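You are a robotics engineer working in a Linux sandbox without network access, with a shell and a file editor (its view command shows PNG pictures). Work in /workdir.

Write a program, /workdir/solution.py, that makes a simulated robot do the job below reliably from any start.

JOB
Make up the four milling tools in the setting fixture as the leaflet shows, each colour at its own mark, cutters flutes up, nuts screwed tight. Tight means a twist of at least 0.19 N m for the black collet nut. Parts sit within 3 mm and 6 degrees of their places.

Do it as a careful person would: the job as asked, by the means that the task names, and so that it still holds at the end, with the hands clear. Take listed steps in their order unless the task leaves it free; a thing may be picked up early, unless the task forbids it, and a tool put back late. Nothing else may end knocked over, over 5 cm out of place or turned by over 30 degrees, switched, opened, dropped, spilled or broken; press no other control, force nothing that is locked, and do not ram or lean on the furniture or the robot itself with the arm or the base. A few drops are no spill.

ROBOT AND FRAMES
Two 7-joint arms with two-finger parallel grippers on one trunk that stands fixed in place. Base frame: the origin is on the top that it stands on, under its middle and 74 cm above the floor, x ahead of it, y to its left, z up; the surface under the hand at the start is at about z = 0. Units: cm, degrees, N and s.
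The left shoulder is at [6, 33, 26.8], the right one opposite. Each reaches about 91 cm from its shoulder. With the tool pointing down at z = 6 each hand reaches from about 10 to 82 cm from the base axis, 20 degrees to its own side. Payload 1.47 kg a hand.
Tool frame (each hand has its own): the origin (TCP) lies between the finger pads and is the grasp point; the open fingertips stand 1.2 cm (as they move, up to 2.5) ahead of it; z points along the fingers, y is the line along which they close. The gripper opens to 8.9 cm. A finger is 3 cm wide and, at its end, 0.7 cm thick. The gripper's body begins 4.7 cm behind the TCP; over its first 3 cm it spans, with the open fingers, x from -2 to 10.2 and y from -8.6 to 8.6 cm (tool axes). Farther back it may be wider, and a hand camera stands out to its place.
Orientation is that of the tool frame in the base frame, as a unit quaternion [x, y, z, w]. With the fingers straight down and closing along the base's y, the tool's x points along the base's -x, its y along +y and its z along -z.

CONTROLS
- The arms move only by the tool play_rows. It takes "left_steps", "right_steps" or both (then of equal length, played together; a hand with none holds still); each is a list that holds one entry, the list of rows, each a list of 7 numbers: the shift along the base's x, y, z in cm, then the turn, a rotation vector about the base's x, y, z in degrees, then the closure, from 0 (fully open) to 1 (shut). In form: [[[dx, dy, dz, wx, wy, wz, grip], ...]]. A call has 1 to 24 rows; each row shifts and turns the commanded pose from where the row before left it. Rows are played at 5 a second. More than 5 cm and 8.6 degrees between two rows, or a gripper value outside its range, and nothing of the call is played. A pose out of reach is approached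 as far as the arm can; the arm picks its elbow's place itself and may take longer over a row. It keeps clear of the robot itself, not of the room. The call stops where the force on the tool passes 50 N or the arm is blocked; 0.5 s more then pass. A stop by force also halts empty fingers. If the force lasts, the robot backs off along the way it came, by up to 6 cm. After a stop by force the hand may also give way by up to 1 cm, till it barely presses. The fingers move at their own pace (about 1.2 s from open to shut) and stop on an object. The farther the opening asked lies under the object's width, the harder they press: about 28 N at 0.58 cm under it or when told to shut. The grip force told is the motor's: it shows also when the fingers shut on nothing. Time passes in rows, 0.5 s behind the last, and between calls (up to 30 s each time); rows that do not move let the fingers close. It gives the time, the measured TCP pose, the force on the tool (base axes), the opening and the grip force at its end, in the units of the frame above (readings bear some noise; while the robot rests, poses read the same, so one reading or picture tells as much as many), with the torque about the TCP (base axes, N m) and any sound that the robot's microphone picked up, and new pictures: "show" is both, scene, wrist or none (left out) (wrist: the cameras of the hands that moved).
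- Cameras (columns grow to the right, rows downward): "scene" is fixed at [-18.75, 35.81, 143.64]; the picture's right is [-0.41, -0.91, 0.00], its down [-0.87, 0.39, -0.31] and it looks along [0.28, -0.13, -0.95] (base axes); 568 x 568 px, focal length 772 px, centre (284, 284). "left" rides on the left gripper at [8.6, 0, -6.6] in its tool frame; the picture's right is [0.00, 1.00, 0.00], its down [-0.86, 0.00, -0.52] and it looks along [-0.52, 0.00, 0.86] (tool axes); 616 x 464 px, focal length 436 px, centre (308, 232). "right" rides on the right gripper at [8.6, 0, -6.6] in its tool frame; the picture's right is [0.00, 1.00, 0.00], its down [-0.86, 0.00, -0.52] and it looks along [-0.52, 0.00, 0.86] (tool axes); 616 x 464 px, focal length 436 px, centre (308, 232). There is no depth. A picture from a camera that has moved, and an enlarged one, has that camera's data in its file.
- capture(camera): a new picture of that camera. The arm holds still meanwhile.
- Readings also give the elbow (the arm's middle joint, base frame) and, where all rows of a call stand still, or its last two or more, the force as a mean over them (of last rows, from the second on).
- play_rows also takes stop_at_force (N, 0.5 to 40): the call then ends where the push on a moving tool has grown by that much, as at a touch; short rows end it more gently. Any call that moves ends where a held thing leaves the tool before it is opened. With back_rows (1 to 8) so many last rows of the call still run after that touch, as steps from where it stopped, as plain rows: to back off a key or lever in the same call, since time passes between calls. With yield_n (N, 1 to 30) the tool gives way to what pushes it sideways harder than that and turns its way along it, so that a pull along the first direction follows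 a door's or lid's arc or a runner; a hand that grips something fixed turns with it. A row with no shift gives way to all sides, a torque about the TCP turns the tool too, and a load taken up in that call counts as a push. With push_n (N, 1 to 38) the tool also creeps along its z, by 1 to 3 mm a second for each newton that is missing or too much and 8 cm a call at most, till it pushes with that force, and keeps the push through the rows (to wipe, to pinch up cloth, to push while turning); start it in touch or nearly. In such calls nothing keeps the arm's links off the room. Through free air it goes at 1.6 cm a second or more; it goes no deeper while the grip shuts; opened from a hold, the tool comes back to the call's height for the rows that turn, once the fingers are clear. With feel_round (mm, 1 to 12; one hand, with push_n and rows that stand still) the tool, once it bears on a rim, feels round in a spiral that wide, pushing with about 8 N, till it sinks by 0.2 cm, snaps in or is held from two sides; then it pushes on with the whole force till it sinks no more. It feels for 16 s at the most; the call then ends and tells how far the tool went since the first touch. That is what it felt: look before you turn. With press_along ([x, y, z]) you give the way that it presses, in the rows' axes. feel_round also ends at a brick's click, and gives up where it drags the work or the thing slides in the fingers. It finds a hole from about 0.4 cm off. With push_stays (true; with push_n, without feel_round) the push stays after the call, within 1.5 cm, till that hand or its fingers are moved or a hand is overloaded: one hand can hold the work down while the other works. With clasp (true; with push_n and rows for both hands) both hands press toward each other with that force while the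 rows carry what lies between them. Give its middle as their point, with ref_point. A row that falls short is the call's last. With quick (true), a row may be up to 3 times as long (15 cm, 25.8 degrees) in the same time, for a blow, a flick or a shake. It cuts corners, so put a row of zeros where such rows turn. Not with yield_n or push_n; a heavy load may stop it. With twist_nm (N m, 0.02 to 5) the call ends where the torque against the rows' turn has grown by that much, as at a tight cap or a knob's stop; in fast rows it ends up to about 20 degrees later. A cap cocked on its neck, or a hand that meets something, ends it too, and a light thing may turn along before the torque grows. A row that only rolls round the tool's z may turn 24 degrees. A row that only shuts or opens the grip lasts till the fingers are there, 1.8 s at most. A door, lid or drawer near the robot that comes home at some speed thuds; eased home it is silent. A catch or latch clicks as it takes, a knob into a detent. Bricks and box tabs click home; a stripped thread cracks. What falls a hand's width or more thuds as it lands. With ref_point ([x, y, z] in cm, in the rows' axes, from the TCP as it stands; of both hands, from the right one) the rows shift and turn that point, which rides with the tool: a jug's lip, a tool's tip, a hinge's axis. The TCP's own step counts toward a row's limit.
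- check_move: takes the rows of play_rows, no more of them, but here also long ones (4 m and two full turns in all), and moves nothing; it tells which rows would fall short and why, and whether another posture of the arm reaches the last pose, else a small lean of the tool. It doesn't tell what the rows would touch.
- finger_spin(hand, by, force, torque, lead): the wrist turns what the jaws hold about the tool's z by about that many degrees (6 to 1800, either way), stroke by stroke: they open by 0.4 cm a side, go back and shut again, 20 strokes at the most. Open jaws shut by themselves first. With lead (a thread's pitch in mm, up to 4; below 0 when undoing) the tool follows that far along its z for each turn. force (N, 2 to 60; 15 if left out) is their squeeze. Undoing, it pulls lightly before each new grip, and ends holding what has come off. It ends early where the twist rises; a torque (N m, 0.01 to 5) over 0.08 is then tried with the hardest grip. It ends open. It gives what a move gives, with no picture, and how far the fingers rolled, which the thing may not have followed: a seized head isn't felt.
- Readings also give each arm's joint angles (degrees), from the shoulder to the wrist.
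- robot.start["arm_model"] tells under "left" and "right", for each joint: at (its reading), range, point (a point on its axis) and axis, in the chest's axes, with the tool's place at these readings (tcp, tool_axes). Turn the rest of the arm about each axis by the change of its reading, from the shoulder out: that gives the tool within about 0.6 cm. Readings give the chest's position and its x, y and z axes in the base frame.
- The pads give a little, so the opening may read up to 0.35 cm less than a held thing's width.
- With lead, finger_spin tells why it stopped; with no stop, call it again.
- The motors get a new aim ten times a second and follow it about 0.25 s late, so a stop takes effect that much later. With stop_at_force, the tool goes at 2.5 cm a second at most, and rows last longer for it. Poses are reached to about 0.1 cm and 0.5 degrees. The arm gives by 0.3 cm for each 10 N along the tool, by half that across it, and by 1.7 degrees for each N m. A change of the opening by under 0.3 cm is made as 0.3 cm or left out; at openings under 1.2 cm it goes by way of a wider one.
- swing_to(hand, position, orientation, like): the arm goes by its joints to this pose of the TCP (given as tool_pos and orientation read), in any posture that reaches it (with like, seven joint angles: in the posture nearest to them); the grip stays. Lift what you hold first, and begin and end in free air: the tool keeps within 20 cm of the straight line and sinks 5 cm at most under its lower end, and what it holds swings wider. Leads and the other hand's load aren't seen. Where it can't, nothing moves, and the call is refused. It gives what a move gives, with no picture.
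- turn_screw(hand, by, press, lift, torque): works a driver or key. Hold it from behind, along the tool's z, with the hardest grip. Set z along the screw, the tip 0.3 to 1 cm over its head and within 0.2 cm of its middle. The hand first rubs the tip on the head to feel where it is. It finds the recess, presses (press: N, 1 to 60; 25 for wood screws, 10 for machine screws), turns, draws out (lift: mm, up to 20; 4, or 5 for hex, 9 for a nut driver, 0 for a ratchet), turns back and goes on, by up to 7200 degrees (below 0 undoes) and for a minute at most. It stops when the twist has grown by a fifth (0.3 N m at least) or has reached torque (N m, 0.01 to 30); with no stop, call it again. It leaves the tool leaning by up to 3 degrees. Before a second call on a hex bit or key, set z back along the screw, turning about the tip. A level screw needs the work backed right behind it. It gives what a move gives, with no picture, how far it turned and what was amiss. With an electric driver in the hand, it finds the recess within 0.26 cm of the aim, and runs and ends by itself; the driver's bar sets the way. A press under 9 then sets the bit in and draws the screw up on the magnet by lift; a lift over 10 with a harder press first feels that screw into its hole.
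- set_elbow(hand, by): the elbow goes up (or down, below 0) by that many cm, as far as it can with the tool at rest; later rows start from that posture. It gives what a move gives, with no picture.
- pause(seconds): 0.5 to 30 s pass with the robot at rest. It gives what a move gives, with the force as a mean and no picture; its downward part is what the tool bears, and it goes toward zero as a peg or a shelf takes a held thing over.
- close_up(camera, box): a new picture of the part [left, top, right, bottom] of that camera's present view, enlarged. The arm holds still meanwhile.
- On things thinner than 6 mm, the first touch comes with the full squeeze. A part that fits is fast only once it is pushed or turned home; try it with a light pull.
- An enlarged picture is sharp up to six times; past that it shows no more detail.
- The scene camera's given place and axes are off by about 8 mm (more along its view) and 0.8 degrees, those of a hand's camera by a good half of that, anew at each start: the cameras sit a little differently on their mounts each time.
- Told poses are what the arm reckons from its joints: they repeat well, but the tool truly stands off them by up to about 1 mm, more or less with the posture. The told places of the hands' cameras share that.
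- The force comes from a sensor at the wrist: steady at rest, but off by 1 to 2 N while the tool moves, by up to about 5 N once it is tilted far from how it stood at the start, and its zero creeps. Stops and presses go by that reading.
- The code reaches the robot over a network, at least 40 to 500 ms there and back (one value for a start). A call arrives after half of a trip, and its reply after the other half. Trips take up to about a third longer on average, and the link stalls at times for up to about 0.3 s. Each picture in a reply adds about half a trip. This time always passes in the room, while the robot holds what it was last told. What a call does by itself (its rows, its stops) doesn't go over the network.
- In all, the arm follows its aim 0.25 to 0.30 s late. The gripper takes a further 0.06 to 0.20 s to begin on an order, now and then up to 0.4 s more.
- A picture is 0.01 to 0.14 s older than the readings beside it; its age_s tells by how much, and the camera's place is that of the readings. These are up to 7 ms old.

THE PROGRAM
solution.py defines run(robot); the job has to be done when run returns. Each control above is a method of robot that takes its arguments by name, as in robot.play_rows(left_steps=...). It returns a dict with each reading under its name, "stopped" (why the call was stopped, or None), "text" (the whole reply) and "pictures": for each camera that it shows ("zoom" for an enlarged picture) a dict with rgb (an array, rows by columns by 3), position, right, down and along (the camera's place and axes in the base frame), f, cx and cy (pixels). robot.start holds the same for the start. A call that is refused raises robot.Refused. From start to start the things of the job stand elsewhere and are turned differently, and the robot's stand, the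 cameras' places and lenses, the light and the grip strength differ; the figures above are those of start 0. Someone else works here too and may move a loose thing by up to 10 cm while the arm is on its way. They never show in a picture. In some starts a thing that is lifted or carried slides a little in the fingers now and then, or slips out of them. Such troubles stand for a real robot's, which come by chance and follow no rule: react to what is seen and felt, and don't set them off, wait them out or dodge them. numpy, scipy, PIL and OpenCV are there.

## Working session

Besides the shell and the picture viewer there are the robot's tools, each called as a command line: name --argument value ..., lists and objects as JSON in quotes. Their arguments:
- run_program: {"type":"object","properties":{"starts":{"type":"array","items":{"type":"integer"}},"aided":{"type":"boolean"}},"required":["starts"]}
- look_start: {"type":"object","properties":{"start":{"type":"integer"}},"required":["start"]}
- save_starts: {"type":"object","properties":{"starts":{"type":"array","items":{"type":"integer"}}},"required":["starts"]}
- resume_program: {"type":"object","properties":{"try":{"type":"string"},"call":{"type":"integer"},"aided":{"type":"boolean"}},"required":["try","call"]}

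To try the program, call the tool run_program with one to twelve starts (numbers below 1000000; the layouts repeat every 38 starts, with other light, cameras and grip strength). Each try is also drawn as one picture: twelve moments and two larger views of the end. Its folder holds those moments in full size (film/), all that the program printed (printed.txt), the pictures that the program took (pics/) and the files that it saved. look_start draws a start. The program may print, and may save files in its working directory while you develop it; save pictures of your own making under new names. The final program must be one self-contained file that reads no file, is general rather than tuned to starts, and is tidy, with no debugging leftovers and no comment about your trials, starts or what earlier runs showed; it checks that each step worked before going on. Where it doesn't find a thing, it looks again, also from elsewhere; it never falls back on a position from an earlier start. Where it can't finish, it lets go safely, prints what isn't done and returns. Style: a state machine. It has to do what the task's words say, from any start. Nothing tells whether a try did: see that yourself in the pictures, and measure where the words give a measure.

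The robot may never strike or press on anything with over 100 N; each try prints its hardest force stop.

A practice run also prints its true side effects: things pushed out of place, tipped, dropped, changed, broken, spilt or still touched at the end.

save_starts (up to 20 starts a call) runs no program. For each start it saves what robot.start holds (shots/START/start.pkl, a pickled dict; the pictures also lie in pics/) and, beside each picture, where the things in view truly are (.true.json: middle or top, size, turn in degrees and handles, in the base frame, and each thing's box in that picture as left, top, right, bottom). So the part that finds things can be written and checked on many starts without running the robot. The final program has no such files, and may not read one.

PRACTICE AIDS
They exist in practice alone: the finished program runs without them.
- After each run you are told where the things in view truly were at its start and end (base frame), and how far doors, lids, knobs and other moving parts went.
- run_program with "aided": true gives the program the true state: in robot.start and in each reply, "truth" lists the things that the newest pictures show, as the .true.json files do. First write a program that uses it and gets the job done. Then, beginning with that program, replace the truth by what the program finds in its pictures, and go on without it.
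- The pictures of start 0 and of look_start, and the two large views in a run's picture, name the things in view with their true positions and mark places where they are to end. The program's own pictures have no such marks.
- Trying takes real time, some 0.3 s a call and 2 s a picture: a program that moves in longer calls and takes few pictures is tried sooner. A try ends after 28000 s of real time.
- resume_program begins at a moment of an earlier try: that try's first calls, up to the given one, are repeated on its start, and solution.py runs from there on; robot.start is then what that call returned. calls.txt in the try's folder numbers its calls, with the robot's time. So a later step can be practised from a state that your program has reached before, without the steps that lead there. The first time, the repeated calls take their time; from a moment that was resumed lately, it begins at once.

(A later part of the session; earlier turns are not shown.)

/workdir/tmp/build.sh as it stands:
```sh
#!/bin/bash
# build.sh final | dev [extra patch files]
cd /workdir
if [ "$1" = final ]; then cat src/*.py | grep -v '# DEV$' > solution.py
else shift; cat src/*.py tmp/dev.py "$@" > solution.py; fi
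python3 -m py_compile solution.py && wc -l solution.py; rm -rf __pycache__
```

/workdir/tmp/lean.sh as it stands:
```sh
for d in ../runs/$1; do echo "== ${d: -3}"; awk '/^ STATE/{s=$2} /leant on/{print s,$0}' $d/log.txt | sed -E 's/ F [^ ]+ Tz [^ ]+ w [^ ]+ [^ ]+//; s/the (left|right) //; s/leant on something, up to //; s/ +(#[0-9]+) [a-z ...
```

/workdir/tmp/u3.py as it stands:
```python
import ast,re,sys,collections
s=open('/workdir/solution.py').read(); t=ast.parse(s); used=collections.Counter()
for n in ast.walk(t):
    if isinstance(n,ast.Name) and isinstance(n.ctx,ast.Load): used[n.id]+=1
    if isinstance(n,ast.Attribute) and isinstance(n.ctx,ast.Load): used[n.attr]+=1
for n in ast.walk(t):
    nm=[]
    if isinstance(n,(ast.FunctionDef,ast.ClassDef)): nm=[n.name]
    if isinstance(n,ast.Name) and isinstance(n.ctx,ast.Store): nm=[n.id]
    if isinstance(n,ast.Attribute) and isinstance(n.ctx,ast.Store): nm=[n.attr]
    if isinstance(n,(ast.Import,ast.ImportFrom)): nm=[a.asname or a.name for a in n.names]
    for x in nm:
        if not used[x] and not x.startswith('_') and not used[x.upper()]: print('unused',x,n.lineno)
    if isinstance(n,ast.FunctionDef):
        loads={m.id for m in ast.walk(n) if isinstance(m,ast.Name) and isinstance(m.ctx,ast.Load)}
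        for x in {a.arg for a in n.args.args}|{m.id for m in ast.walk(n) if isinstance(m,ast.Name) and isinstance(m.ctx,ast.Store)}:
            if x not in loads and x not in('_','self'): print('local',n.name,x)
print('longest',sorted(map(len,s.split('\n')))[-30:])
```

run_program --starts '[618,643,641]' --aided true

```text
start 618: the program ran to its end; ended at 1201 s after 551 calls; force stops 0; side effects: none; picture: runs/057_start618/film.png
truly, at the start (base frame, cm): red tool holder middle [37.2, -41.8, 6.8], turned 130.0 degrees; red collet middle [33.4, 37.7, 2.3], turned 95.0 degrees; red milling cutter middle [22.7, 45.7, 4.8], turned 74.0 degrees; yellow tool holder middle [45.9, -39.5, 6.8], turned 65.0 degrees; yellow collet middle [32.6, 48.4, 2.3], turned 95.0 degrees; yellow milling cutter middle [19.7, 35.3, 4.8], turned 74.0 degrees; green tool holder middle [34.9, -33.1, 6.8], turned 175.0 degrees; green collet middle [33.8, 32.3, 2.3], turned 95.0 degrees; green milling cutter middle [21.2, 40.5, 4.8], turned 74.0 degrees; blue tool holder middle [43.6, -30.8, 6.8], turned 115.0 degrees; blue collet middle [33.0, 43.1, 2.3], turned 95.0 degrees; blue milling cutter middle [18.2, 30.1, 4.8], turned 74.0 degrees; black collet nut middle [50.1, 12.4, 1.3], turned -115.0 degrees; black collet nut middle [48.1, 21.6, 1.3], turned -72.0 degrees; black collet nut middle [43.3, 28.0, 1.3], turned -89.0 degrees; black collet nut middle [49.9, 43.6, 1.3], turned -91.0 degrees
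truly, at the end (base frame, cm): red tool holder middle [36.0, -13.6, 6.8], turned -90.0 degrees; red milling cutter middle [35.9, -13.6, 14.6], turned -23.0 degrees; yellow tool holder middle [36.0, -4.5, 6.8], turned 90.0 degrees; yellow milling cutter middle [36.0, -4.6, 14.6], turned 8.0 degrees; green tool holder middle [36.0, 4.5, 6.8], turned -90.0 degrees; green collet middle [36.0, 4.4, 12.3], turned 60.0 degrees; green milling cutter middle [36.0, 4.4, 14.6], turned 8.0 degrees; blue tool holder middle [36.0, 13.5, 6.8], turned -89.0 degrees; blue collet middle [36.0, 13.5, 12.3], turned 43.0 degrees; blue milling cutter middle [36.0, 13.5, 14.6], turned 52.0 degrees; black collet nut middle [36.0, -13.6, 13.5], turned -148.0 degrees; black collet nut middle [36.0, -4.5, 13.5], turned -107.0 degrees; black collet nut middle [36.0, 4.5, 13.5], turned -129.0 degrees; black collet nut middle [36.0, 13.5, 13.5], turned -127.0 degrees
grasp: CHAOS blue cutter
grasp: CHAOS black nut
grasp: CHAOS black nut
carry: the black nut has left the fingers
All four tools are made up.
REAL 1670 CPU 102

start 643: the program ran to its end; ended at 1261 s after 532 calls; force stops 0; side effects: none; picture: runs/057_start643/film.png
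truly, at the start (base frame, cm): red tool holder middle [39.6, 56.9, 6.8], turned -77.0 degrees; red collet middle [28.2, -10.4, 2.3], turned -92.0 degrees; red milling cutter middle [41.6, -24.8, 4.8], turned -90.0 degrees; yellow tool holder middle [30.7, 58.7, 6.8], turned -142.0 degrees; yellow collet middle [27.9, -21.2, 2.3], turned -92.0 degrees; yellow milling cutter middle [41.6, -14.0, 4.8], turned -90.0 degrees; green tool holder middle [37.7, 48.1, 6.8], turned -32.0 degrees; green collet middle [28.4, -5.0, 2.3], turned -92.0 degrees; green milling cutter middle [41.6, -19.4, 4.8], turned -90.0 degrees; blue tool holder middle [28.9, 49.9, 6.8], turned -92.0 degrees; blue collet middle [28.0, -15.8, 2.3], turned -92.0 degrees; blue milling cutter middle [41.6, -8.6, 4.8], turned -90.0 degrees; black collet nut middle [10.0, -6.5, 1.3], turned 90.0 degrees; black collet nut middle [21.1, -10.0, 1.3], turned 88.0 degrees; black collet nut middle [8.2, -21.1, 1.3], turned 74.0 degrees; black collet nut middle [19.8, -26.1, 1.3], turned 111.0 degrees
truly, at the end (base frame, cm): red tool holder middle [24.0, 33.5, 6.8], turned -90.0 degrees; red collet middle [23.9, 33.5, 12.3], turned -30.0 degrees; red milling cutter middle [23.9, 33.6, 14.6], turned -31.0 degrees; yellow tool holder middle [24.0, 24.5, 6.8], turned 90.0 degrees; yellow collet middle [24.0, 24.5, 12.3], turned -43.0 degrees; yellow milling cutter middle [24.0, 24.5, 14.6], turned -55.0 degrees; green tool holder middle [24.0, 15.5, 6.8], turned -90.0 degrees; green collet middle [24.0, 15.5, 12.3], turned -76.0 degrees; green milling cutter middle [24.0, 15.5, 14.6], turned -77.0 degrees; blue tool holder middle [24.0, 6.5, 6.8], turned 90.0 degrees; blue collet middle [24.0, 6.6,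 12.3], turned -68.0 degrees; blue milling cutter middle [24.0, 6.5, 14.6], turned -90.0 degrees; black collet nut middle [24.0, 33.5, 13.5], turned 174.0 degrees; black collet nut middle [24.0, 24.5, 13.5], turned 134.0 degrees; black collet nut middle [24.0, 15.5, 13.5], turned 69.0 degrees; black collet nut middle [24.0, 6.5, 13.5], turned 127.0 degrees
grasp: CHAOS green cutter
grasp: CHAOS blue cutter
grasp: CHAOS black nut
grasp: CHAOS black nut
All four tools are made up.
REAL 1736 CPU 83

start 641: the program ran to its end; ended at 940 s after 415 calls; force stops 0; side effects: none; picture: runs/057_start641/film.png
truly, at the start (base frame, cm): red tool holder middle [31.2, -40.5, 6.8], turned 78.0 degrees; red collet middle [35.0, 34.6, 2.3], turned 92.0 degrees; red milling cutter middle [24.8, 46.3, 4.8], turned 87.0 degrees; yellow tool holder middle [38.4, -45.9, 6.8], turned 13.0 degrees; yellow collet middle [34.6, 45.4, 2.3], turned 92.0 degrees; yellow milling cutter middle [24.2, 35.5, 4.8], turned 87.0 degrees; green tool holder middle [36.5, -33.3, 6.8], turned 123.0 degrees; green collet middle [35.2, 29.2, 2.3], turned 92.0 degrees; green milling cutter middle [24.5, 40.9, 4.8], turned 87.0 degrees; blue tool holder middle [43.8, -38.6, 6.8], turned 63.0 degrees; blue collet middle [34.8, 40.0, 2.3], turned 92.0 degrees; blue milling cutter middle [23.8, 30.1, 4.8], turned 87.0 degrees; black collet nut middle [52.9, 11.6, 1.3], turned -109.0 degrees; black collet nut middle [46.5, 27.7, 1.3], turned -54.0 degrees; black collet nut middle [41.5, 39.3, 1.3], turned -89.0 degrees; black collet nut middle [54.2, 44.0, 1.3], turned -116.0 degrees
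truly, at the end (base frame, cm): red tool holder middle [36.0, -13.6, 6.8], turned 91.0 degrees; red milling cutter middle [35.9, -13.5, 14.6], turned -1.0 degrees; yellow tool holder middle [36.0, -4.5, 6.8], turned 90.0 degrees; yellow milling cutter middle [36.0, -4.6, 14.6], turned 28.0 degrees; green tool holder middle [36.0, 4.5, 6.8], turned -90.0 degrees; green collet middle [36.1, 4.5, 12.3], turned 60.0 degrees; green milling cutter middle [36.1, 4.4, 14.6], turned 9.0 degrees; blue tool holder middle [36.0, 13.5, 6.8], turned 91.0 degrees; blue collet middle [36.1, 13.4, 12.3], turned 42.0 degrees; blue milling cutter middle [36.1, 13.4, 14.6], turned 70.0 degrees; black collet nut middle [36.0, -13.6, 13.5], turned -141.0 degrees; black collet nut middle [36.0, -4.5, 13.5], turned -97.0 degrees; black collet nut middle [36.0, 4.5, 13.5], turned -148.0 degrees; black collet nut middle [36.0, 13.5, 13.5], turned -159.0 degrees; holder stand middle [37.4, -39.6, 3.9], turned 53.0 degrees
grasp: CHAOS red cutter
grasp: CHAOS yellow cutter
grasp: CHAOS green cutter
grasp: CHAOS blue cutter
All four tools are made up.
REAL 1316 CPU 60
```

```bash
cd /workdir; python3 tmp/sm.py '057_*' 2>/dev/null | cut -c1-400 | head -20; tmp/lean.sh '057_*' 2>/dev/null | head; tmp/build.sh final; cp -r src tmp/src_v7; cp solution.py tmp/final_v7.py; cd tmp; python3 u3.py; grep -c DEV ../solution.py; grep -n "print(" ../solution.py
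```

```text
== 057_start618
#63 yhol X (46,-40,7 t0) R0 h9.5 w3.6 p-0>0 pr0.0
#103 ghol X (35,-33,7 t0) R0 h9.5 w3.6 p0>0 i pr0.9
#155 bhol X (44,-31,7 t0) R0 h9.5 w3.6 p0>0 pr-0.0
#245 bcol X (33,43,2 t0) L0 h2.7 w2.5 p0>0 i pr-0.0
#283 rcut X (23,46,5 t0) L1 h6.0 w0.6 p-10>-10 pr-0.1
#318 ycut X (20,35,5 t0) L2 h6.0 w0.8 p-20>-20 pr-0.0
#355 gcut X (21,40,5 t0) L2 h6.0 w1.0 p-20>-20 pr-0.0
#394 bcut X (18,30,5 t0) L3 h6.0 w1.2 p-30>-30 pr0.0
#432 rnut X L0 h1.3 w4.2 p-0>0 pr-0.0
#477 gnut X L0 h1.3 w4.2 p-0>0 pr0.6
#509 bnut #518 !carry: has left the fingers L0 h1.3 w4.2 p-0>-0 pr-0.0
#551; swings; 2; #336 leant on something, up to 4 N; #376 leant on something, up to 100 N
== 057_start641
#101 rcol i pr0.0
#122 ycol X (35,45,2 t0) L0 h2.7 w2.5 p0>-0 pr0.0
#184 rcut X (25,46,5 t0) L0 h6.0 w0.6 p0>0 pr0.0
#217 ycut X (24,36,5 t0) L1 h6.0 w0.8 p-10>-10 pr0.1
#266 gcut X (24,41,5 t0) L1 h6.0 w1.0 p-10>-10 pr0.0
#302 bcut X (24,30,5 t0) L1 h6.0 w1.2 p-10>-10 pr0.0
2242 solution.py
unused run 2235
longest [117, 117, 117, 117, 117, 117, 117, 118, 118, 118, 118, 118, 118, 118, 118, 118, 118, 119, 119, 119, 119, 119, 119, 120, 120, 120, 120, 120, 120, 120]
0
2211:        print(f"{state.name.lower()}: {trouble}")
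2232:        print("Not done: " + ", ".join(undone) if undone else "All four tools are made up.")
```

run_program --starts '[686,688,690,693,694,698,702,703,705,707,709,711]'

```text
start 686: the program ran to its end; ended at 1061 s after 433 calls; force stops 0; side effects: none; picture: runs/058_start686/film.png
truly, at the start (base frame, cm): red tool holder middle [39.5, 49.1, 6.8], turned -90.0 degrees; red collet middle [29.8, -18.2, 2.3], turned -91.0 degrees; yellow tool holder middle [31.3, 52.9, 6.8], turned -155.0 degrees; yellow collet middle [29.7, -29.0, 2.3], turned -91.0 degrees; yellow milling cutter middle [44.2, -18.5, 4.8], turned -80.0 degrees; green tool holder middle [35.7, 41.0, 6.8], turned -45.0 degrees; green collet middle [29.8, -12.8, 2.3], turned -91.0 degrees; green milling cutter middle [45.1, -23.8, 4.8], turned -80.0 degrees; blue tool holder middle [27.5, 44.8, 6.8], turned -105.0 degrees; blue collet middle [29.7, -23.6, 2.3], turned -91.0 degrees; blue milling cutter middle [43.2, -13.2, 4.8], turned -80.0 degrees; black collet nut middle [18.5, -4.6, 1.3], turned 119.0 degrees; black collet nut middle [14.2, -12.6, 1.3], turned 85.0 degrees; black collet nut middle [15.2, -23.1, 1.3], turned 78.0 degrees; black collet nut middle [23.8, -36.6, 1.3], turned 124.0 degrees; holder stand middle [33.5, 46.9, 3.9], turned -115.0 degrees
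truly, at the end (base frame, cm): red tool holder middle [29.0, 28.5, 6.8], turned -91.0 degrees; red collet middle [29.0, 28.5, 12.3], turned -34.0 degrees; red milling cutter middle [28.9, 28.5, 14.6], turned -16.0 degrees; yellow tool holder middle [29.0, 19.5, 6.8], turned 89.0 degrees; yellow collet middle [29.0, 19.5, 12.3], turned -52.0 degrees; yellow milling cutter middle [28.9, 19.5, 14.6], turned -36.0 degrees; green tool holder middle [29.0, 10.6, 6.8], turned -91.0 degrees; green milling cutter middle [29.0, 10.5, 14.6], turned -32.0 degrees; blue tool holder middle [29.0, 1.5, 6.8], turned 89.0 degrees; blue milling cutter middle [28.9, 1.5, 14.6], turned -86.0 degrees; black collet nut middle [29.0, 28.5, 13.0], turned 178.0 degrees; black collet nut middle [29.0, 19.5, 13.0], turned 101.0 degrees; black collet nut middle [29.0, 10.6, 13.0], turned 78.0 degrees; black collet nut middle [29.0, 1.5, 13.0], turned -177.0 degrees; holder stand middle [33.5, 46.9, 3.9], turned -115.0 degrees
All four tools are made up.

start 688: the program ran to its end; ended at 971 s after 408 calls; force stops 0; side effects: none; picture: runs/058_start688/film.png
truly, at the start (base frame, cm): red tool holder middle [32.2, 55.5, 6.8], turned -73.0 degrees; red collet middle [32.9, -16.5, 2.3], turned -82.0 degrees; red milling cutter middle [43.9, -27.8, 4.8], turned -91.0 degrees; yellow tool holder middle [23.3, 56.7, 6.8], turned -138.0 degrees; yellow collet middle [34.4, -27.2, 2.3], turned -82.0 degrees; yellow milling cutter middle [44.1, -17.0, 4.8], turned -91.0 degrees; green tool holder middle [31.0, 46.6, 6.8], turned -28.0 degrees; green collet middle [32.1, -11.2, 2.3], turned -82.0 degrees; green milling cutter middle [44.0, -22.4, 4.8], turned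 -91.0 degrees; blue tool holder middle [22.1, 47.8, 6.8], turned -88.0 degrees; blue collet middle [33.7, -21.9, 2.3], turned -82.0 degrees; blue milling cutter middle [44.2, -11.6, 4.8], turned -91.0 degrees; black collet nut middle [12.4, -4.0, 1.3], turned 79.0 degrees; black collet nut middle [18.4, -13.1, 1.3], turned 116.0 degrees; black collet nut middle [12.8, -20.7, 1.3], turned 79.0 degrees; black collet nut middle [22.5, -32.2, 1.3], turned 93.0 degrees
truly, at the end (base frame, cm): red tool holder middle [29.0, 28.6, 6.8], turned -91.0 degrees; red collet middle [29.0, 28.6, 12.3], turned -32.0 degrees; red milling cutter middle [29.0, 28.5, 14.6], turned -31.0 degrees; yellow tool holder middle [29.0, 19.5, 6.8], turned 89.0 degrees; yellow collet middle [29.0, 19.5, 12.3], turned -50.0 degrees; yellow milling cutter middle [29.0, 19.5, 14.6], turned -71.0 degrees; green tool holder middle [29.0, 10.5, 6.8], turned -91.0 degrees; green collet middle [29.0, 10.5, 12.3], turned -67.0 degrees; green milling cutter middle [29.0, 10.4, 14.6], turned -46.0 degrees; blue tool holder middle [29.0, 1.5, 6.8], turned 89.0 degrees; blue milling cutter middle [29.0, 1.5, 14.6], turned -98.0 degrees; black collet nut middle [29.0, 28.6, 13.0], turned 147.0 degrees; black collet nut middle [29.0, 19.5, 13.0], turned 143.0 degrees; black collet nut middle [29.0, 10.5, 13.0], turned 72.0 degrees; black collet nut middle [29.0, 1.5, 13.0], turned 146.0 degrees; holder stand middle [27.1, 51.6, 3.9], turned -98.0 degrees
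All four tools are made up.

start 690: the program ran to its end; ended at 969 s after 423 calls; force stops 0; side effects: none; picture: runs/058_start690/film.png
truly, at the start (base frame, cm): red tool holder middle [45.6, 47.8, 6.8], turned -48.0 degrees; red collet middle [32.6, -26.0, 2.3], turned -93.0 degrees; red milling cutter middle [44.2, -39.5, 4.8], turned -97.0 degrees; yellow tool holder middle [37.0, 45.1, 6.8], turned -113.0 degrees; yellow collet middle [32.0, -36.8, 2.3], turned -93.0 degrees; yellow milling cutter middle [45.5, -28.7, 4.8], turned -97.0 degrees; green tool holder middle [48.3, 39.2, 6.8], turned -3.0 degrees; green collet middle [33.0, -20.6, 2.3], turned -93.0 degrees; green milling cutter middle [44.8, -34.1, 4.8], turned -97.0 degrees; blue tool holder middle [39.7, 36.5, 6.8], turned -63.0 degrees; blue collet middle [32.3, -31.4, 2.3], turned -93.0 degrees; blue milling cutter middle [46.1, -23.4, 4.8], turned -97.0 degrees; black collet nut middle [18.8, -10.1, 1.3], turned 115.0 degrees; black collet nut middle [25.2, -25.5, 1.3], turned 81.0 degrees; black collet nut middle [17.3, -25.1, 1.3], turned 65.0 degrees; black collet nut middle [18.1, -33.2, 1.3], turned 71.0 degrees
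truly, at the end (base frame, cm): red tool holder middle [29.0, 18.5, 6.8], turned -91.0 degrees; red collet middle [29.0, 18.5, 12.3], turned -61.0 degrees; red milling cutter middle [29.1, 18.5, 14.6], turned -21.0 degrees; yellow tool holder middle [29.0, 9.5, 6.8], turned 89.0 degrees; yellow collet middle [29.0, 9.5, 12.3], turned -25.0 degrees; yellow milling cutter middle [29.0, 9.5, 14.6], turned -42.0 degrees; green tool holder middle [29.0, 0.5, 6.8], turned -91.0 degrees; green collet middle [29.0, 0.5, 12.3], turned -85.0 degrees; green milling cutter middle [29.1, 0.5, 14.6], turned -41.0 degrees; blue tool holder middle [29.0, -8.5, 6.8], turned -91.0 degrees; blue collet middle [29.0, -8.5, 12.3], turned -50.0 degrees; blue milling cutter middle [29.0, -8.5, 14.6], turned -65.0 degrees; black collet nut middle [29.0, 18.5, 13.0], turned 131.0 degrees; black collet nut middle [29.0, 9.5, 13.0], turned 126.0 degrees; black collet nut middle [29.0, 0.5, 13.0], turned 46.0 degrees; black collet nut middle [29.0, -8.5, 13.0], turned 48.0 degrees
All four tools are made up.

start 693: the program ran to its end; ended at 1051 s after 452 calls; force stops 0; side effects: none; picture: runs/058_start693/film.png
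truly, at the start (base frame, cm): red tool holder middle [41.3, 56.3, 6.8], turned -53.0 degrees; red collet middle [32.1, -22.2, 2.3], turned -86.0 degrees; red milling cutter middle [42.9, -30.9, 4.8], turned -87.0 degrees; yellow tool holder middle [32.5, 54.5, 6.8], turned -118.0 degrees; yellow collet middle [32.8, -33.0, 2.3], turned -86.0 degrees; yellow milling cutter middle [42.4, -20.1, 4.8], turned -87.0 degrees; green tool holder middle [43.1, 47.5, 6.8], turned -8.0 degrees; green collet middle [31.7, -16.8, 2.3], turned -86.0 degrees; green milling cutter middle [42.6, -25.5, 4.8], turned -87.0 degrees; blue tool holder middle [34.3, 45.7, 6.8], turned -68.0 degrees; blue collet middle [32.4, -27.6, 2.3], turned -86.0 degrees; blue milling cutter middle [42.1, -14.7, 4.8], turned -87.0 degrees; black collet nut middle [16.5, -11.4, 1.3], turned 111.0 degrees; black collet nut middle [23.9, -11.6, 1.3], turned 109.0 degrees; black collet nut middle [14.7, -23.0, 1.3], turned 82.0 degrees; black collet nut middle [21.3, -28.7, 1.3], turned 94.0 degrees
truly, at the end (base frame, cm): red tool holder middle [29.0, 28.5, 6.8], turned -91.0 degrees; red collet middle [29.0, 28.6, 12.3], turned -32.0 degrees; red milling cutter middle [29.0, 28.6, 14.6], turned -22.0 degrees; yellow tool holder middle [29.0, 19.5, 6.8], turned 89.0 degrees; yellow collet middle [29.0, 19.5, 12.3], turned -20.0 degrees; yellow milling cutter middle [29.1, 19.5, 14.6], turned -64.0 degrees; green tool holder middle [29.0, 10.5, 6.8], turned -91.0 degrees; green collet middle [29.0, 10.6, 12.3], turned -60.0 degrees; green milling cutter middle [28.9, 10.6, 14.6], turned -41.0 degrees; blue tool holder middle [29.0, 1.5, 6.8], turned -91.0 degrees; blue milling cutter middle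 [29.0, 1.5, 14.6], turned -92.0 degrees; black collet nut middle [29.0, 19.5, 13.0], turned 142.0 degrees; black collet nut middle [29.0, 28.5, 13.0], turned 70.0 degrees; black collet nut middle [29.0, 10.5, 13.0], turned 96.0 degrees; black collet nut middle [29.0, 1.5, 13.0], turned 131.0 degrees; holder stand middle [37.8, 51.0, 3.9], turned -78.0 degrees
insert: the right hand did not get there
All four tools are made up.

start 694: the program ran to its end; ended at 1050 s after 420 calls; force stops 0; side effects: none; picture: runs/058_start694/film.png
truly, at the start (base frame, cm): red tool holder middle [37.2, -41.8, 6.8], turned 130.0 degrees; red collet middle [33.4, 37.7, 2.3], turned 95.0 degrees; red milling cutter middle [22.7, 45.7, 4.8], turned 74.0 degrees; yellow tool holder middle [45.9, -39.5, 6.8], turned 65.0 degrees; yellow collet middle [32.6, 48.4, 2.3], turned 95.0 degrees; yellow milling cutter middle [19.7, 35.3, 4.8], turned 74.0 degrees; green tool holder middle [34.9, -33.1, 6.8], turned 175.0 degrees; green collet middle [33.8, 32.3, 2.3], turned 95.0 degrees; green milling cutter middle [21.2, 40.5, 4.8], turned 74.0 degrees; blue tool holder middle [43.6, -30.8, 6.8], turned 115.0 degrees; blue collet middle [33.0, 43.1, 2.3], turned 95.0 degrees; blue milling cutter middle [18.2, 30.1, 4.8], turned 74.0 degrees; black collet nut middle [50.1, 12.4, 1.3], turned -115.0 degrees; black collet nut middle [48.1, 21.6, 1.3], turned -72.0 degrees; black collet nut middle [43.3, 28.0, 1.3], turned -89.0 degrees; black collet nut middle [49.9, 43.6, 1.3], turned -91.0 degrees
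truly, at the end (base frame, cm): red tool holder middle [36.0, -13.5, 6.8], turned -91.0 degrees; red milling cutter middle [36.0, -13.5, 14.6], turned -19.0 degrees; yellow tool holder middle [36.0, -4.5, 6.8], turned 89.0 degrees; yellow milling cutter middle [36.0, -4.5, 14.6], turned 3.0 degrees; green tool holder middle [36.0, 4.5, 6.8], turned -91.0 degrees; green collet middle [36.0, 4.5, 12.3], turned 52.0 degrees; green milling cutter middle [36.0, 4.4, 14.6], turned 3.0 degrees; blue tool holder middle [36.0, 13.5, 6.8], turned -91.0 degrees; blue collet middle [36.0, 13.5, 12.3], turned 40.0 degrees; blue milling cutter middle [36.0, 13.5, 14.6], turned 52.0 degrees; black collet nut middle [36.0, -13.5, 13.0], turned -145.0 degrees; black collet nut middle [36.0, -4.5, 13.0], turned -107.0 degrees; black collet nut middle [36.0, 4.5, 13.0], turned -127.0 degrees; black collet nut middle [36.0, 13.5, 13.0], turned -133.0 degrees
All four tools are made up.

start 698: the program ran to its end; ended at 1216 s after 451 calls; force stops 0; side effects: none; picture: runs/058_start698/film.png
truly, at the start (base frame, cm): red tool holder middle [25.6, 52.9, 6.8], turned -49.0 degrees; red collet middle [32.4, -15.3, 2.3], turned -91.0 degrees; red milling cutter middle [45.0, -31.2, 4.8], turned -78.0 degrees; yellow tool holder middle [16.9, 50.5, 6.8], turned -114.0 degrees; yellow collet middle [32.2, -26.1, 2.3], turned -91.0 degrees; yellow milling cutter middle [42.8, -20.6, 4.8], turned -78.0 degrees; green collet middle [32.5, -9.9, 2.3], turned -91.0 degrees; green milling cutter middle [43.9, -25.9, 4.8], turned -78.0 degrees; blue tool holder middle [19.3, 41.8, 6.8], turned -64.0 degrees; blue collet middle [32.3, -20.7, 2.3], turned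 -91.0 degrees; blue milling cutter middle [41.8, -15.3, 4.8], turned -78.0 degrees; black collet nut middle [13.0, 3.2, 1.3], turned 118.0 degrees; black collet nut middle [12.7, -17.3, 1.3], turned 57.0 degrees; black collet nut middle [22.5, -17.6, 1.3], turned 94.0 degrees; black collet nut middle [32.1, -36.2, 1.3], turned 82.0 degrees; leaflet middle [49.9, 12.4, 13.3], turned -88.0 degrees
truly, at the end (base frame, cm): red tool holder middle [29.0, 28.5, 6.8], turned -91.0 degrees; red collet middle [29.0, 28.5, 12.3], turned -42.0 degrees; red milling cutter middle [29.0, 28.5, 14.6], turned -12.0 degrees; yellow tool holder middle [29.0, 19.5, 6.8], turned 89.0 degrees; yellow collet middle [29.0, 19.5, 12.3], turned -56.0 degrees; yellow milling cutter middle [29.0, 19.5, 14.6], turned -55.0 degrees; green tool holder middle [29.0, 10.5, 6.8], turned -91.0 degrees; green collet middle [29.0, 10.5, 12.3], turned -77.0 degrees; green milling cutter middle [29.0, 10.5, 14.6], turned -28.0 degrees; blue tool holder middle [29.0, 1.5, 6.8], turned 89.0 degrees; blue collet middle [29.0, 1.5, 12.3], turned -85.0 degrees; blue milling cutter middle [29.0, 1.6, 14.6], turned -50.0 degrees; black collet nut middle [29.0, 28.5, 13.0], turned -178.0 degrees; black collet nut middle [29.0, 10.5, 13.0], turned 111.0 degrees; black collet nut middle [29.0, 19.5, 13.0], turned 112.0 degrees; black collet nut middle [29.0, 1.5, 13.0], turned 145.0 degrees
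carry: the black nut has left the fingers
All four tools are made up.

start 702: the program ran to its end; ended at 981 s after 436 calls; force stops 0; side effects: none; picture: runs/058_start702/film.png
truly, at the start (base frame, cm): red tool holder middle [30.3, 42.7, 6.8], turned -69.0 degrees; red collet middle [32.4, -30.1, 2.3], turned -91.0 degrees; yellow tool holder middle [21.3, 43.2, 6.8], turned -134.0 degrees; yellow collet middle [32.2, -40.9, 2.3], turned -91.0 degrees; yellow milling cutter middle [42.4, -16.7, 4.8], turned -94.0 degrees; green tool holder middle [29.7, 33.7, 6.8], turned -24.0 degrees; green collet middle [32.6, -24.7, 2.3], turned -91.0 degrees; green milling cutter middle [42.0, -22.1, 4.8], turned -94.0 degrees; blue collet middle [32.3, -35.5, 2.3], turned -91.0 degrees; blue milling cutter middle [42.8, -11.3, 4.8], turned -94.0 degrees; black collet nut middle [11.3, -19.5, 1.3], turned 115.0 degrees; black collet nut middle [16.6, -37.8, 1.3], turned 112.0 degrees; black collet nut middle [25.0, -47.5, 1.3], turned 60.0 degrees; holder stand middle [25.5, 38.4, 3.9], turned -94.0 degrees; leaflet middle [59.2, 4.4, 13.3], turned -87.0 degrees; cutter block middle [42.2, -19.4, 1.4], turned -94.0 degrees
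truly, at the end (base frame, cm): red tool holder middle [29.0, 18.5, 6.8], turned -91.0 degrees; red collet middle [29.0, 18.5, 12.3], turned -32.0 degrees; red milling cutter middle [29.0, 18.5, 14.6], turned -38.0 degrees; yellow tool holder middle [29.0, 9.5, 6.8], turned 89.0 degrees; yellow collet middle [29.0, 9.6, 12.3], turned -15.0 degrees; yellow milling cutter middle [29.0, 9.6, 14.6], turned -87.0 degrees; black collet nut middle [29.0, 18.5, 13.0], turned 122.0 degrees; black collet nut middle [29.0, 9.5, 13.0], turned 153.0 degrees; holder stand middle [25.5, 38.4, 3.9], turned -94.0 degrees
All four tools are made up.

start 703: the program ran to its end; ended at 1049 s after 408 calls; force stops 0; side effects: none; picture: runs/058_start703/film.png
truly, at the start (base frame, cm): red tool holder middle [26.3, 57.7, 6.8], turned -54.0 degrees; red collet middle [33.9, -15.4, 2.3], turned -93.0 degrees; red milling cutter middle [50.3, -28.4, 4.8], turned -76.0 degrees; yellow collet middle [33.5, -26.2, 2.3], turned -93.0 degrees; yellow milling cutter middle [47.6, -18.0, 4.8], turned -76.0 degrees; green tool holder middle [28.0, 48.8, 6.8], turned -9.0 degrees; green collet middle [34.2, -10.0, 2.3], turned -93.0 degrees; green milling cutter middle [48.9, -23.2, 4.8], turned -76.0 degrees; blue tool holder middle [19.2, 47.1, 6.8], turned -69.0 degrees; blue collet middle [33.7, -20.8, 2.3], turned -93.0 degrees; blue milling cutter middle [46.3, -12.7, 4.8], turned -76.0 degrees; black collet nut middle [11.9, -1.9, 1.3], turned 111.0 degrees; black collet nut middle [11.4, -15.1, 1.3], turned 78.0 degrees; black collet nut middle [25.5, -25.2, 1.3], turned 88.0 degrees; black collet nut middle [22.3, -19.2, 1.3], turned 91.0 degrees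; leaflet middle [52.9, 22.6, 13.3], turned -88.0 degrees
truly, at the end (base frame, cm): red tool holder middle [29.0, 28.5, 6.8], turned -91.0 degrees; red collet middle [29.0, 28.5, 12.3], turned -45.0 degrees; red milling cutter middle [29.0, 28.5, 14.6], turned -13.0 degrees; yellow tool holder middle [29.0, 19.5, 6.8], turned 89.0 degrees; yellow collet middle [29.0, 19.5, 12.3], turned -60.0 degrees; yellow milling cutter middle [29.0, 19.5, 14.6], turned -58.0 degrees; green tool holder middle [29.0, 10.5, 6.8], turned -91.0 degrees; green collet middle [29.0, 10.5, 12.3], turned -84.0 degrees; green milling cutter middle [29.1, 10.5, 14.6], turned -27.0 degrees; blue tool holder middle [29.0, 1.5, 6.8], turned 89.0 degrees; blue collet middle [29.0, 1.5, 12.3], turned -84.0 degrees; blue milling cutter middle [29.0, 1.5, 14.6], turned -48.0 degrees; black collet nut middle [29.0, 28.5, 13.0], turned -176.0 degrees; black collet nut middle [29.0, 19.5, 13.0], turned 94.0 degrees; black collet nut middle [29.0, 1.5, 13.0], turned 126.0 degrees; black collet nut middle [29.0, 10.5, 13.0], turned 119.0 degrees
All four tools are made up.

start 705: the program ran to its end; ended at 1029 s after 406 calls; force stops 0; side effects: none; picture: runs/058_start705/film.png
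truly, at the start (base frame, cm): red tool holder middle [31.5, 43.9, 6.8], turned -58.0 degrees; red collet middle [32.8, -27.4, 2.3], turned -89.0 degrees; yellow tool holder middle [22.5, 42.8, 6.8], turned -123.0 degrees; yellow collet middle [33.1, -38.2, 2.3], turned -89.0 degrees; yellow milling cutter middle [41.3, -30.2, 4.8], turned -83.0 degrees; green tool holder middle [32.5, 34.9, 6.8], turned -13.0 degrees; green collet middle [32.7, -22.0, 2.3], turned -89.0 degrees; green milling cutter middle [41.9, -35.6, 4.8], turned -83.0 degrees; blue tool holder middle [23.6, 33.8, 6.8], turned -73.0 degrees; blue collet middle [33.0, -32.8, 2.3], turned -89.0 degrees; blue milling cutter middle [40.6, -24.9, 4.8], turned -83.0 degrees; black collet nut middle [20.3, -19.7, 1.3], turned 111.0 degrees; black collet nut middle [25.6, -28.7, 1.3], turned 86.0 degrees; black collet nut middle [18.9, -28.8, 1.3], turned 99.0 degrees; black collet nut middle [23.7, -43.6, 1.3], turned 126.0 degrees; leaflet middle [53.8, 10.0, 13.3], turned -95.0 degrees
truly, at the end (base frame, cm): red tool holder middle [29.0, 18.5, 6.8], turned -91.0 degrees; red collet middle [29.0, 18.4, 12.3], turned -31.0 degrees; red milling cutter middle [28.9, 18.4, 14.6], turned -7.0 degrees; yellow tool holder middle [29.0, 9.5, 6.8], turned 89.0 degrees; yellow collet middle [29.0, 9.5, 12.3], turned -19.0 degrees; yellow milling cutter middle [29.0, 9.5, 14.6], turned -28.0 degrees; green tool holder middle [29.0, 0.5, 6.8], turned -91.0 degrees; green collet middle [29.0, 0.6, 12.3], turned -82.0 degrees; green milling cutter middle [29.0, 0.6, 14.6], turned -25.0 degrees; blue tool holder middle [29.0, -8.5, 6.8], turned -91.0 degrees; blue milling cutter middle [29.0, -8.4, 14.6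], turned -50.0 degrees; black collet nut middle [29.0, 18.5, 13.0], turned 108.0 degrees; black collet nut middle [29.0, 9.5, 13.0], turned 113.0 degrees; black collet nut middle [29.0, 0.5, 13.0], turned 133.0 degrees; black collet nut middle [29.0, -8.5, 13.0], turned -157.0 degrees; holder stand middle [27.5, 38.9, 3.9], turned -83.0 degrees
All four tools are made up.

start 707: the program ran to its end; ended at 1154 s after 442 calls; force stops 0; side effects: none; picture: runs/058_start707/film.png
truly, at the start (base frame, cm): red tool holder middle [36.3, 56.4, 6.8], turned -41.0 degrees; red collet middle [32.6, -18.3, 2.3], turned -98.0 degrees; red milling cutter middle [50.7, -30.0, 4.8], turned -82.0 degrees; yellow tool holder middle [28.1, 52.8, 6.8], turned -106.0 degrees; yellow collet middle [31.2, -29.0, 2.3], turned -98.0 degrees; yellow milling cutter middle [49.2, -19.3, 4.8], turned -82.0 degrees; green tool holder middle [39.9, 48.2, 6.8], turned 4.0 degrees; green collet middle [33.3, -12.9, 2.3], turned -98.0 degrees; green milling cutter middle [50.0, -24.7, 4.8], turned -82.0 degrees; blue tool holder middle [31.7, 44.5, 6.8], turned -56.0 degrees; blue collet middle [31.9, -23.6, 2.3], turned -98.0 degrees; blue milling cutter middle [48.5, -14.0, 4.8], turned -82.0 degrees; black collet nut middle [19.5, -9.2, 1.3], turned 78.0 degrees; black collet nut middle [24.3, -15.8, 1.3], turned 74.0 degrees; black collet nut middle [21.8, -23.8, 1.3], turned 64.0 degrees; holder stand middle [34.0, 50.5, 3.9], turned -66.0 degrees
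truly, at the end (base frame, cm): red tool holder middle [29.0, 28.5, 6.8], turned -91.0 degrees; red collet middle [29.0, 28.5, 12.3], turned -49.0 degrees; red milling cutter middle [29.0, 28.4, 14.6], turned -17.0 degrees; yellow tool holder middle [29.0, 19.5, 6.8], turned 89.0 degrees; yellow collet middle [29.0, 19.5, 12.3], turned -62.0 degrees; yellow milling cutter middle [29.0, 19.5, 14.6], turned -35.0 degrees; green tool holder middle [29.0, 10.5, 6.8], turned -91.0 degrees; green collet middle [29.0, 10.5, 12.3], turned -88.0 degrees; green milling cutter middle [29.0, 10.5, 14.6], turned -32.0 degrees; blue tool holder middle [29.0, 1.5, 6.8], turned -91.0 degrees; blue milling cutter middle [29.0, 1.6, 14.6], turned -51.0 degrees; black collet nut middle [29.0, 28.5, 13.0], turned 144.0 degrees; black collet nut middle [29.0, 19.5, 13.0], turned 108.0 degrees; black collet nut middle [29.0, 1.5, 13.0], turned 95.0 degrees; black collet nut middle [29.0, 10.5, 13.0], turned 97.0 degrees; holder stand middle [34.0, 50.5, 3.9], turned -66.0 degrees
approach: the black nut is no longer where it was
All four tools are made up.

start 709: the program ran to its end; ended at 1072 s after 421 calls; force stops 0; side effects: none; picture: runs/058_start709/film.png
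truly, at the start (base frame, cm): red tool holder middle [38.7, 56.9, 6.8], turned -83.0 degrees; red collet middle [26.2, -17.5, 2.3], turned -88.0 degrees; red milling cutter middle [40.2, -18.4, 4.8], turned -70.0 degrees; yellow tool holder middle [30.1, 59.7, 6.8], turned -148.0 degrees; yellow collet middle [26.6, -28.3, 2.3], turned -88.0 degrees; yellow milling cutter middle [36.5, -8.3, 4.8], turned -70.0 degrees; green tool holder middle [35.9, 48.3, 6.8], turned -38.0 degrees; green collet middle [26.1, -12.1, 2.3], turned -88.0 degrees; green milling cutter middle [38.4, -13.4, 4.8], turned -70.0 degrees; blue tool holder middle [27.3, 51.1, 6.8], turned -98.0 degrees; blue collet middle [26.4, -22.9, 2.3], turned -88.0 degrees; blue milling cutter middle [34.6, -3.2, 4.8], turned -70.0 degrees; black collet nut middle [10.7, -5.3, 1.3], turned 106.0 degrees; black collet nut middle [8.8, -14.2, 1.3], turned 94.0 degrees; black collet nut middle [17.5, -19.1, 1.3], turned 117.0 degrees; black collet nut middle [10.0, -21.9, 1.3], turned 102.0 degrees
truly, at the end (base frame, cm): red tool holder middle [24.0, 33.5, 6.8], turned -91.0 degrees; red collet middle [24.0, 33.5, 12.3], turned -16.0 degrees; red milling cutter middle [23.9, 33.5, 14.6], turned -15.0 degrees; yellow tool holder middle [24.0, 24.5, 6.8], turned 89.0 degrees; yellow collet middle [24.0, 24.5, 12.3], turned -43.0 degrees; yellow milling cutter middle [24.0, 24.5, 14.6], turned -42.0 degrees; green tool holder middle [24.0, 15.6, 6.8], turned -91.0 degrees; green collet middle [24.0, 15.5, 12.3], turned -65.0 degrees; green milling cutter middle [24.0, 15.5, 14.6], turned -61.0 degrees; blue tool holder middle [24.0, 6.5, 6.8], turned 89.0 degrees; blue milling cutter middle [23.9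, 6.5, 14.6], turned -52.0 degrees; black collet nut middle [24.0, 33.5, 13.0], turned -172.0 degrees; black collet nut middle [24.0, 24.5, 13.0], turned 10.0 degrees; black collet nut middle [24.0, 15.6, 13.0], turned 135.0 degrees; black collet nut middle [24.0, 6.5, 13.0], turned 40.0 degrees; holder stand middle [33.0, 54.0, 3.9], turned -108.0 degrees
release: the red cutter is not seen in its place
All four tools are made up.

start 711: the program ran to its end; ended at 1140 s after 514 calls; force stops 0; side effects: none; picture: runs/058_start711/film.png
truly, at the start (base frame, cm): red tool holder middle [30.1, 53.6, 6.8], turned -45.0 degrees; red collet middle [31.7, -20.6, 2.3], turned -94.0 degrees; red milling cutter middle [42.3, -27.9, 4.8], turned -114.0 degrees; yellow tool holder middle [21.6, 50.6, 6.8], turned -110.0 degrees; yellow collet middle [30.9, -31.4, 2.3], turned -94.0 degrees; yellow milling cutter middle [46.7, -18.1, 4.8], turned -114.0 degrees; green tool holder middle [33.1, 45.1, 6.8], turned 0.0 degrees; green collet middle [32.0, -15.3, 2.3], turned -94.0 degrees; green milling cutter middle [44.5, -23.0, 4.8], turned -114.0 degrees; blue tool holder middle [24.6, 42.1, 6.8], turned -60.0 degrees; blue collet middle [31.3, -26.0, 2.3], turned -94.0 degrees; blue milling cutter middle [48.9, -13.2, 4.8], turned -114.0 degrees; black collet nut middle [13.8, -8.0, 1.3], turned 98.0 degrees; black collet nut middle [20.7, -11.0, 1.3], turned 100.0 degrees; black collet nut middle [15.2, -21.3, 1.3], turned 63.0 degrees; black collet nut middle [17.5, -32.1, 1.3], turned 78.0 degrees
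truly, at the end (base frame, cm): red tool holder middle [29.0, 28.5, 6.8], turned -91.0 degrees; red collet middle [29.0, 28.5, 12.3], turned -41.0 degrees; red milling cutter middle [28.9, 28.5, 14.6], turned -67.0 degrees; yellow tool holder middle [29.0, 19.5, 6.8], turned 89.0 degrees; yellow collet middle [29.0, 19.6, 12.3], turned -32.0 degrees; yellow milling cutter middle [29.0, 19.6, 14.6], turned -94.0 degrees; green tool holder middle [29.0, 10.5, 6.8], turned -91.0 degrees; green collet middle [29.0, 10.5, 12.3], turned -83.0 degrees; green milling cutter middle [29.0, 10.5, 14.6], turned -73.0 degrees; blue tool holder middle [29.0, 1.5, 6.8], turned -91.0 degrees; blue milling cutter middle [29.0, 1.5, 14.6], turned -124.0 degrees; black collet nut middle [29.0, 28.5, 13.0], turned 170.0 degrees; black collet nut middle [29.0, 19.5, 13.0], turned 151.0 degrees; black collet nut middle [29.0, 10.5, 13.0], turned 64.0 degrees; black collet nut middle [29.0, 1.5, 13.0], turned 67.0 degrees; holder stand middle [27.4, 47.8, 3.9], turned -70.0 degrees
carry: the green cutter has left the fingers
carry: the black nut has left the fingers
All four tools are made up.
```

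```bash
cd /workdir; cat tmp/lean.sh; grep -n "leant" runs/057_*/log.txt | cut -c1-330; echo; awk '/^  #(32[6-9]|33[0-9]|36[4-9]|37[0-9]|38[0-2]) /||/STATE SEARCH cutter (yellow|blue)|leads/' runs/057_start618/log.txt | sed 's/ F .* j / j /' | cut -c1-170
```

```text
for d in ../runs/$1; do echo "== ${d: -3}"; awk '/^ STATE/{s=$2} /leant on/{print s,$0}' $d/log.txt | sed -E 's/ F [^ ]+ Tz [^ ]+ w [^ ]+ [^ ]+//; s/the (left|right) //; s/leant on something, up to //; s/ +(#[0-9]+) [a-z_0-9]+ ([lr]) [0-9.]+/ \1 \2/; s/\.[0-9]+//g; s/ N.*//' | awk '!s[$1 substr($2,1,3)]++' | head -7; done
runs/057_start618/log.txt:530:  #336 21 r 749.4 28.07,29.83,30.96 yp 39.6,10.2 F 0,0.1,-0.7 Tz -0.02 w 8.84 0.0 j -73,-62,87,55,67,98,8 the right upper arm leant on something, up to 4 N
runs/057_start618/log.txt:599:  #376 24 l 832.0 22.16,41.04,22.05 yp 75.0,21.3 F -0.1,-0.2,0 Tz 0.01 w 8.88 0.1 j -22,-83,16,171,-2,80,57 the left upper arm leant on something, up to 100 N stopped in row 13 (left hand): the arm was blocked (upper arm on something outside); the commanded pose is now the measured one
runs/057_start641/log.txt:399:  #245 24 l 550.8 25.37,35.97,22.51 yp -27.6,21.6 F 0.3,-0.4,0.3 Tz 0.04 w 8.89 0.0 j -16,-83,-10,172,6,76,-47 the left upper arm leant on something, up to 32 N stopped in row 15 (left hand): the arm was blocked (upper arm on something outside); the commanded pose is now the measured one
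runs/057_start641/log.txt:547:  #336 24 l 760.4 24.97,30.13,20.69 yp -46.8,21.7 F 0.6,-0.5,0.4 Tz 0.01 w 8.89 0.1 j -6,-84,-7,175,11,76,-55 the left upper arm leant on something, up to 35 N stopped in row 15 (left hand): the arm was blocked (upper arm on something outside); the commanded pose is now the measured one
runs/057_start641/log.txt:550:  #338 6 l 765.1 32.72,24.16,29.65 yp -34.4,0.4 F -0.1,0.3,1.1 Tz 0.0 w 8.89 0.0 j -5,-42,17,140,12,81,-29 the left upper arm leant on something, up to 15 N

 leads [ 46. -40.  13.] 3.9@46,-40,8 3.9@46,-40,8 3.9@46,-40,8 3.9@46,-39,8
 leads [ 35. -33.  13.] 3.9@35,-33,8 3.9@35,-33,8 3.9@35,-33,8 3.9@35,-33,8
 leads [ 44. -31.  13.] 3.9@44,-31,8 3.9@44,-31,8 3.9@43,-31,8 3.9@44,-31,8
 leads [23. 46. 10.]
 leads [22. 50.  8.] 1.9@23,46,5 1.9@23,46,5
  #326 1 l 728.9 19.73,35.35,9.1 yp 9.7,-20.1 j -12,-41,2,174,2,67,-2
  #327 1 l 730.4 19.74,35.36,9.1 yp 9.7,-20.1 j -12,-41,3,173,2,67,-1
  #328 2 l 731.4 19.71,35.33,9.91 yp 9.7,-20.2 j -12,-42,2,173,2,70,-2
  #329 1 l 732.5 19.71,35.33,9.92 yp 9.7,-20.1 j -12,-42,2,173,2,70,-2
  #330 capture scene 
  #331 1 l 734.0 19.71,35.33,9.91 yp 9.7,-20.1 j -12,-42,2,173,2,70,-2
  #332 6 l 735.9 19.74,35.28,17.44 yp 9.7,-20.1 j -12,-50,2,164,1,87,-1
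 STATE SEARCH cutter yellow
  #333 11 l 738.8 24.95,66.1,38.06 yp 30.3,-0.1 j -26,-21,-27,110,-9,89,-21
 leads [20. 35. 10.]
  #334 check_move  every row is in reach
  #335 24 r 744.6 25.93,-23.77,33.43 yp 15.1,6.5 j -37,-73,27,141,31,103,-34
  #336 21 r 749.4 28.07,29.83,30.96 yp 39.6,10.2 j -73,-62,87,55,67,98,8 the right upper arm leant on something, up to 4 N
  #337 check_move  every row is in reach
  #338 10 r 752.4 29.2,21.64,31.17 yp -25.6,9.7 j -67,-66,76,66,63,107,63
 leads [22. 25.  8.] 1.9@20,35,5 1.9@20,35,5 1.8@21,40,4 1.8@21,40,4
  #339 24 r 758.2 27.74,-36.21,35.28 yp -28.0,3.9 j -43,-58,18,137,16,96,-3
  #364 capture scene 
  #365 1 l 812.1 21.18,40.53,10.09 yp 26.4,-20.1 j -22,-33,-5,167,-3,66,3
  #366 6 l 814.0 21.16,40.5,17.63 yp 26.4,-20.1 j -23,-42,-4,159,-2,83,2
  #367 9 l 816.6 25.03,65.95,37.96 yp 30.1,0.0 j -29,-20,-25,110,-8,88,-22
 leads [21. 41. 10.]
  #368 1 r 817.4 25.06,-65.9,37.96 yp -29.9,-0.3 j -50,-18,-8,110,-2,88,-28
  #369 check_move  every row is in reach
  #370 7 l 819.8 29.85,51.49,31.07 yp 11.7,10.1 j -22,-45,-13,142,-6,73,-20
  #371 check_move  every row is in reach
  #372 11 l 822.9 23.3,57.66,31.18 yp 81.1,10.0 j -47,-43,-3,142,-8,73,33
 leads [22. 50.  8.] 1.9@21,41,5 1.9@21,40,5
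  #373 check_move  every row is in reach
  #374 13 l 827.4 22.49,40.32,21.17 yp 166.5,22.1 j -63,-58,42,153,16,91,122
  #375 check_move  every row is in reach
  #376 24 l 832.0 22.16,41.04,22.05 yp 75.0,21.3 j -22,-83,16,171,-2,80,57 the left upper arm leant on something, up to 100 N stopped in row 13 (left hand): the arm was b
  #377 check_move  every row is in reach
  #378 6 l 834.0 27.69,48.87,29.89 yp 51.7,-0.0 j -22,-43,-10,141,-7,82,23
  #379 check_move  every row is in reach
  #380 9 l 836.8 31.63,40.9,29.96 yp 1.8,0.3 j -4,-43,-9,141,-6,82,-8
  #381 1 l 842.2 31.63,40.91,29.95 yp 1.8,0.3 j -4,-43,-9,141,-6,82,-8
  #382 check_move  every row is in reach
 STATE SEARCH cutter blue
 leads [18. 30. 10.]
 leads [22. 25.  8.] 1.9@18,30,5 1.9@18,30,5
 leads [47. 36. 24.] 4.0@50,43,2 4.0@50,43,2 4.0@50,43,2 4.0@50,43,2 4.0@50,43,1 2.5@33,18,1 2.1@33,18,1 2.1@33,18,0
```

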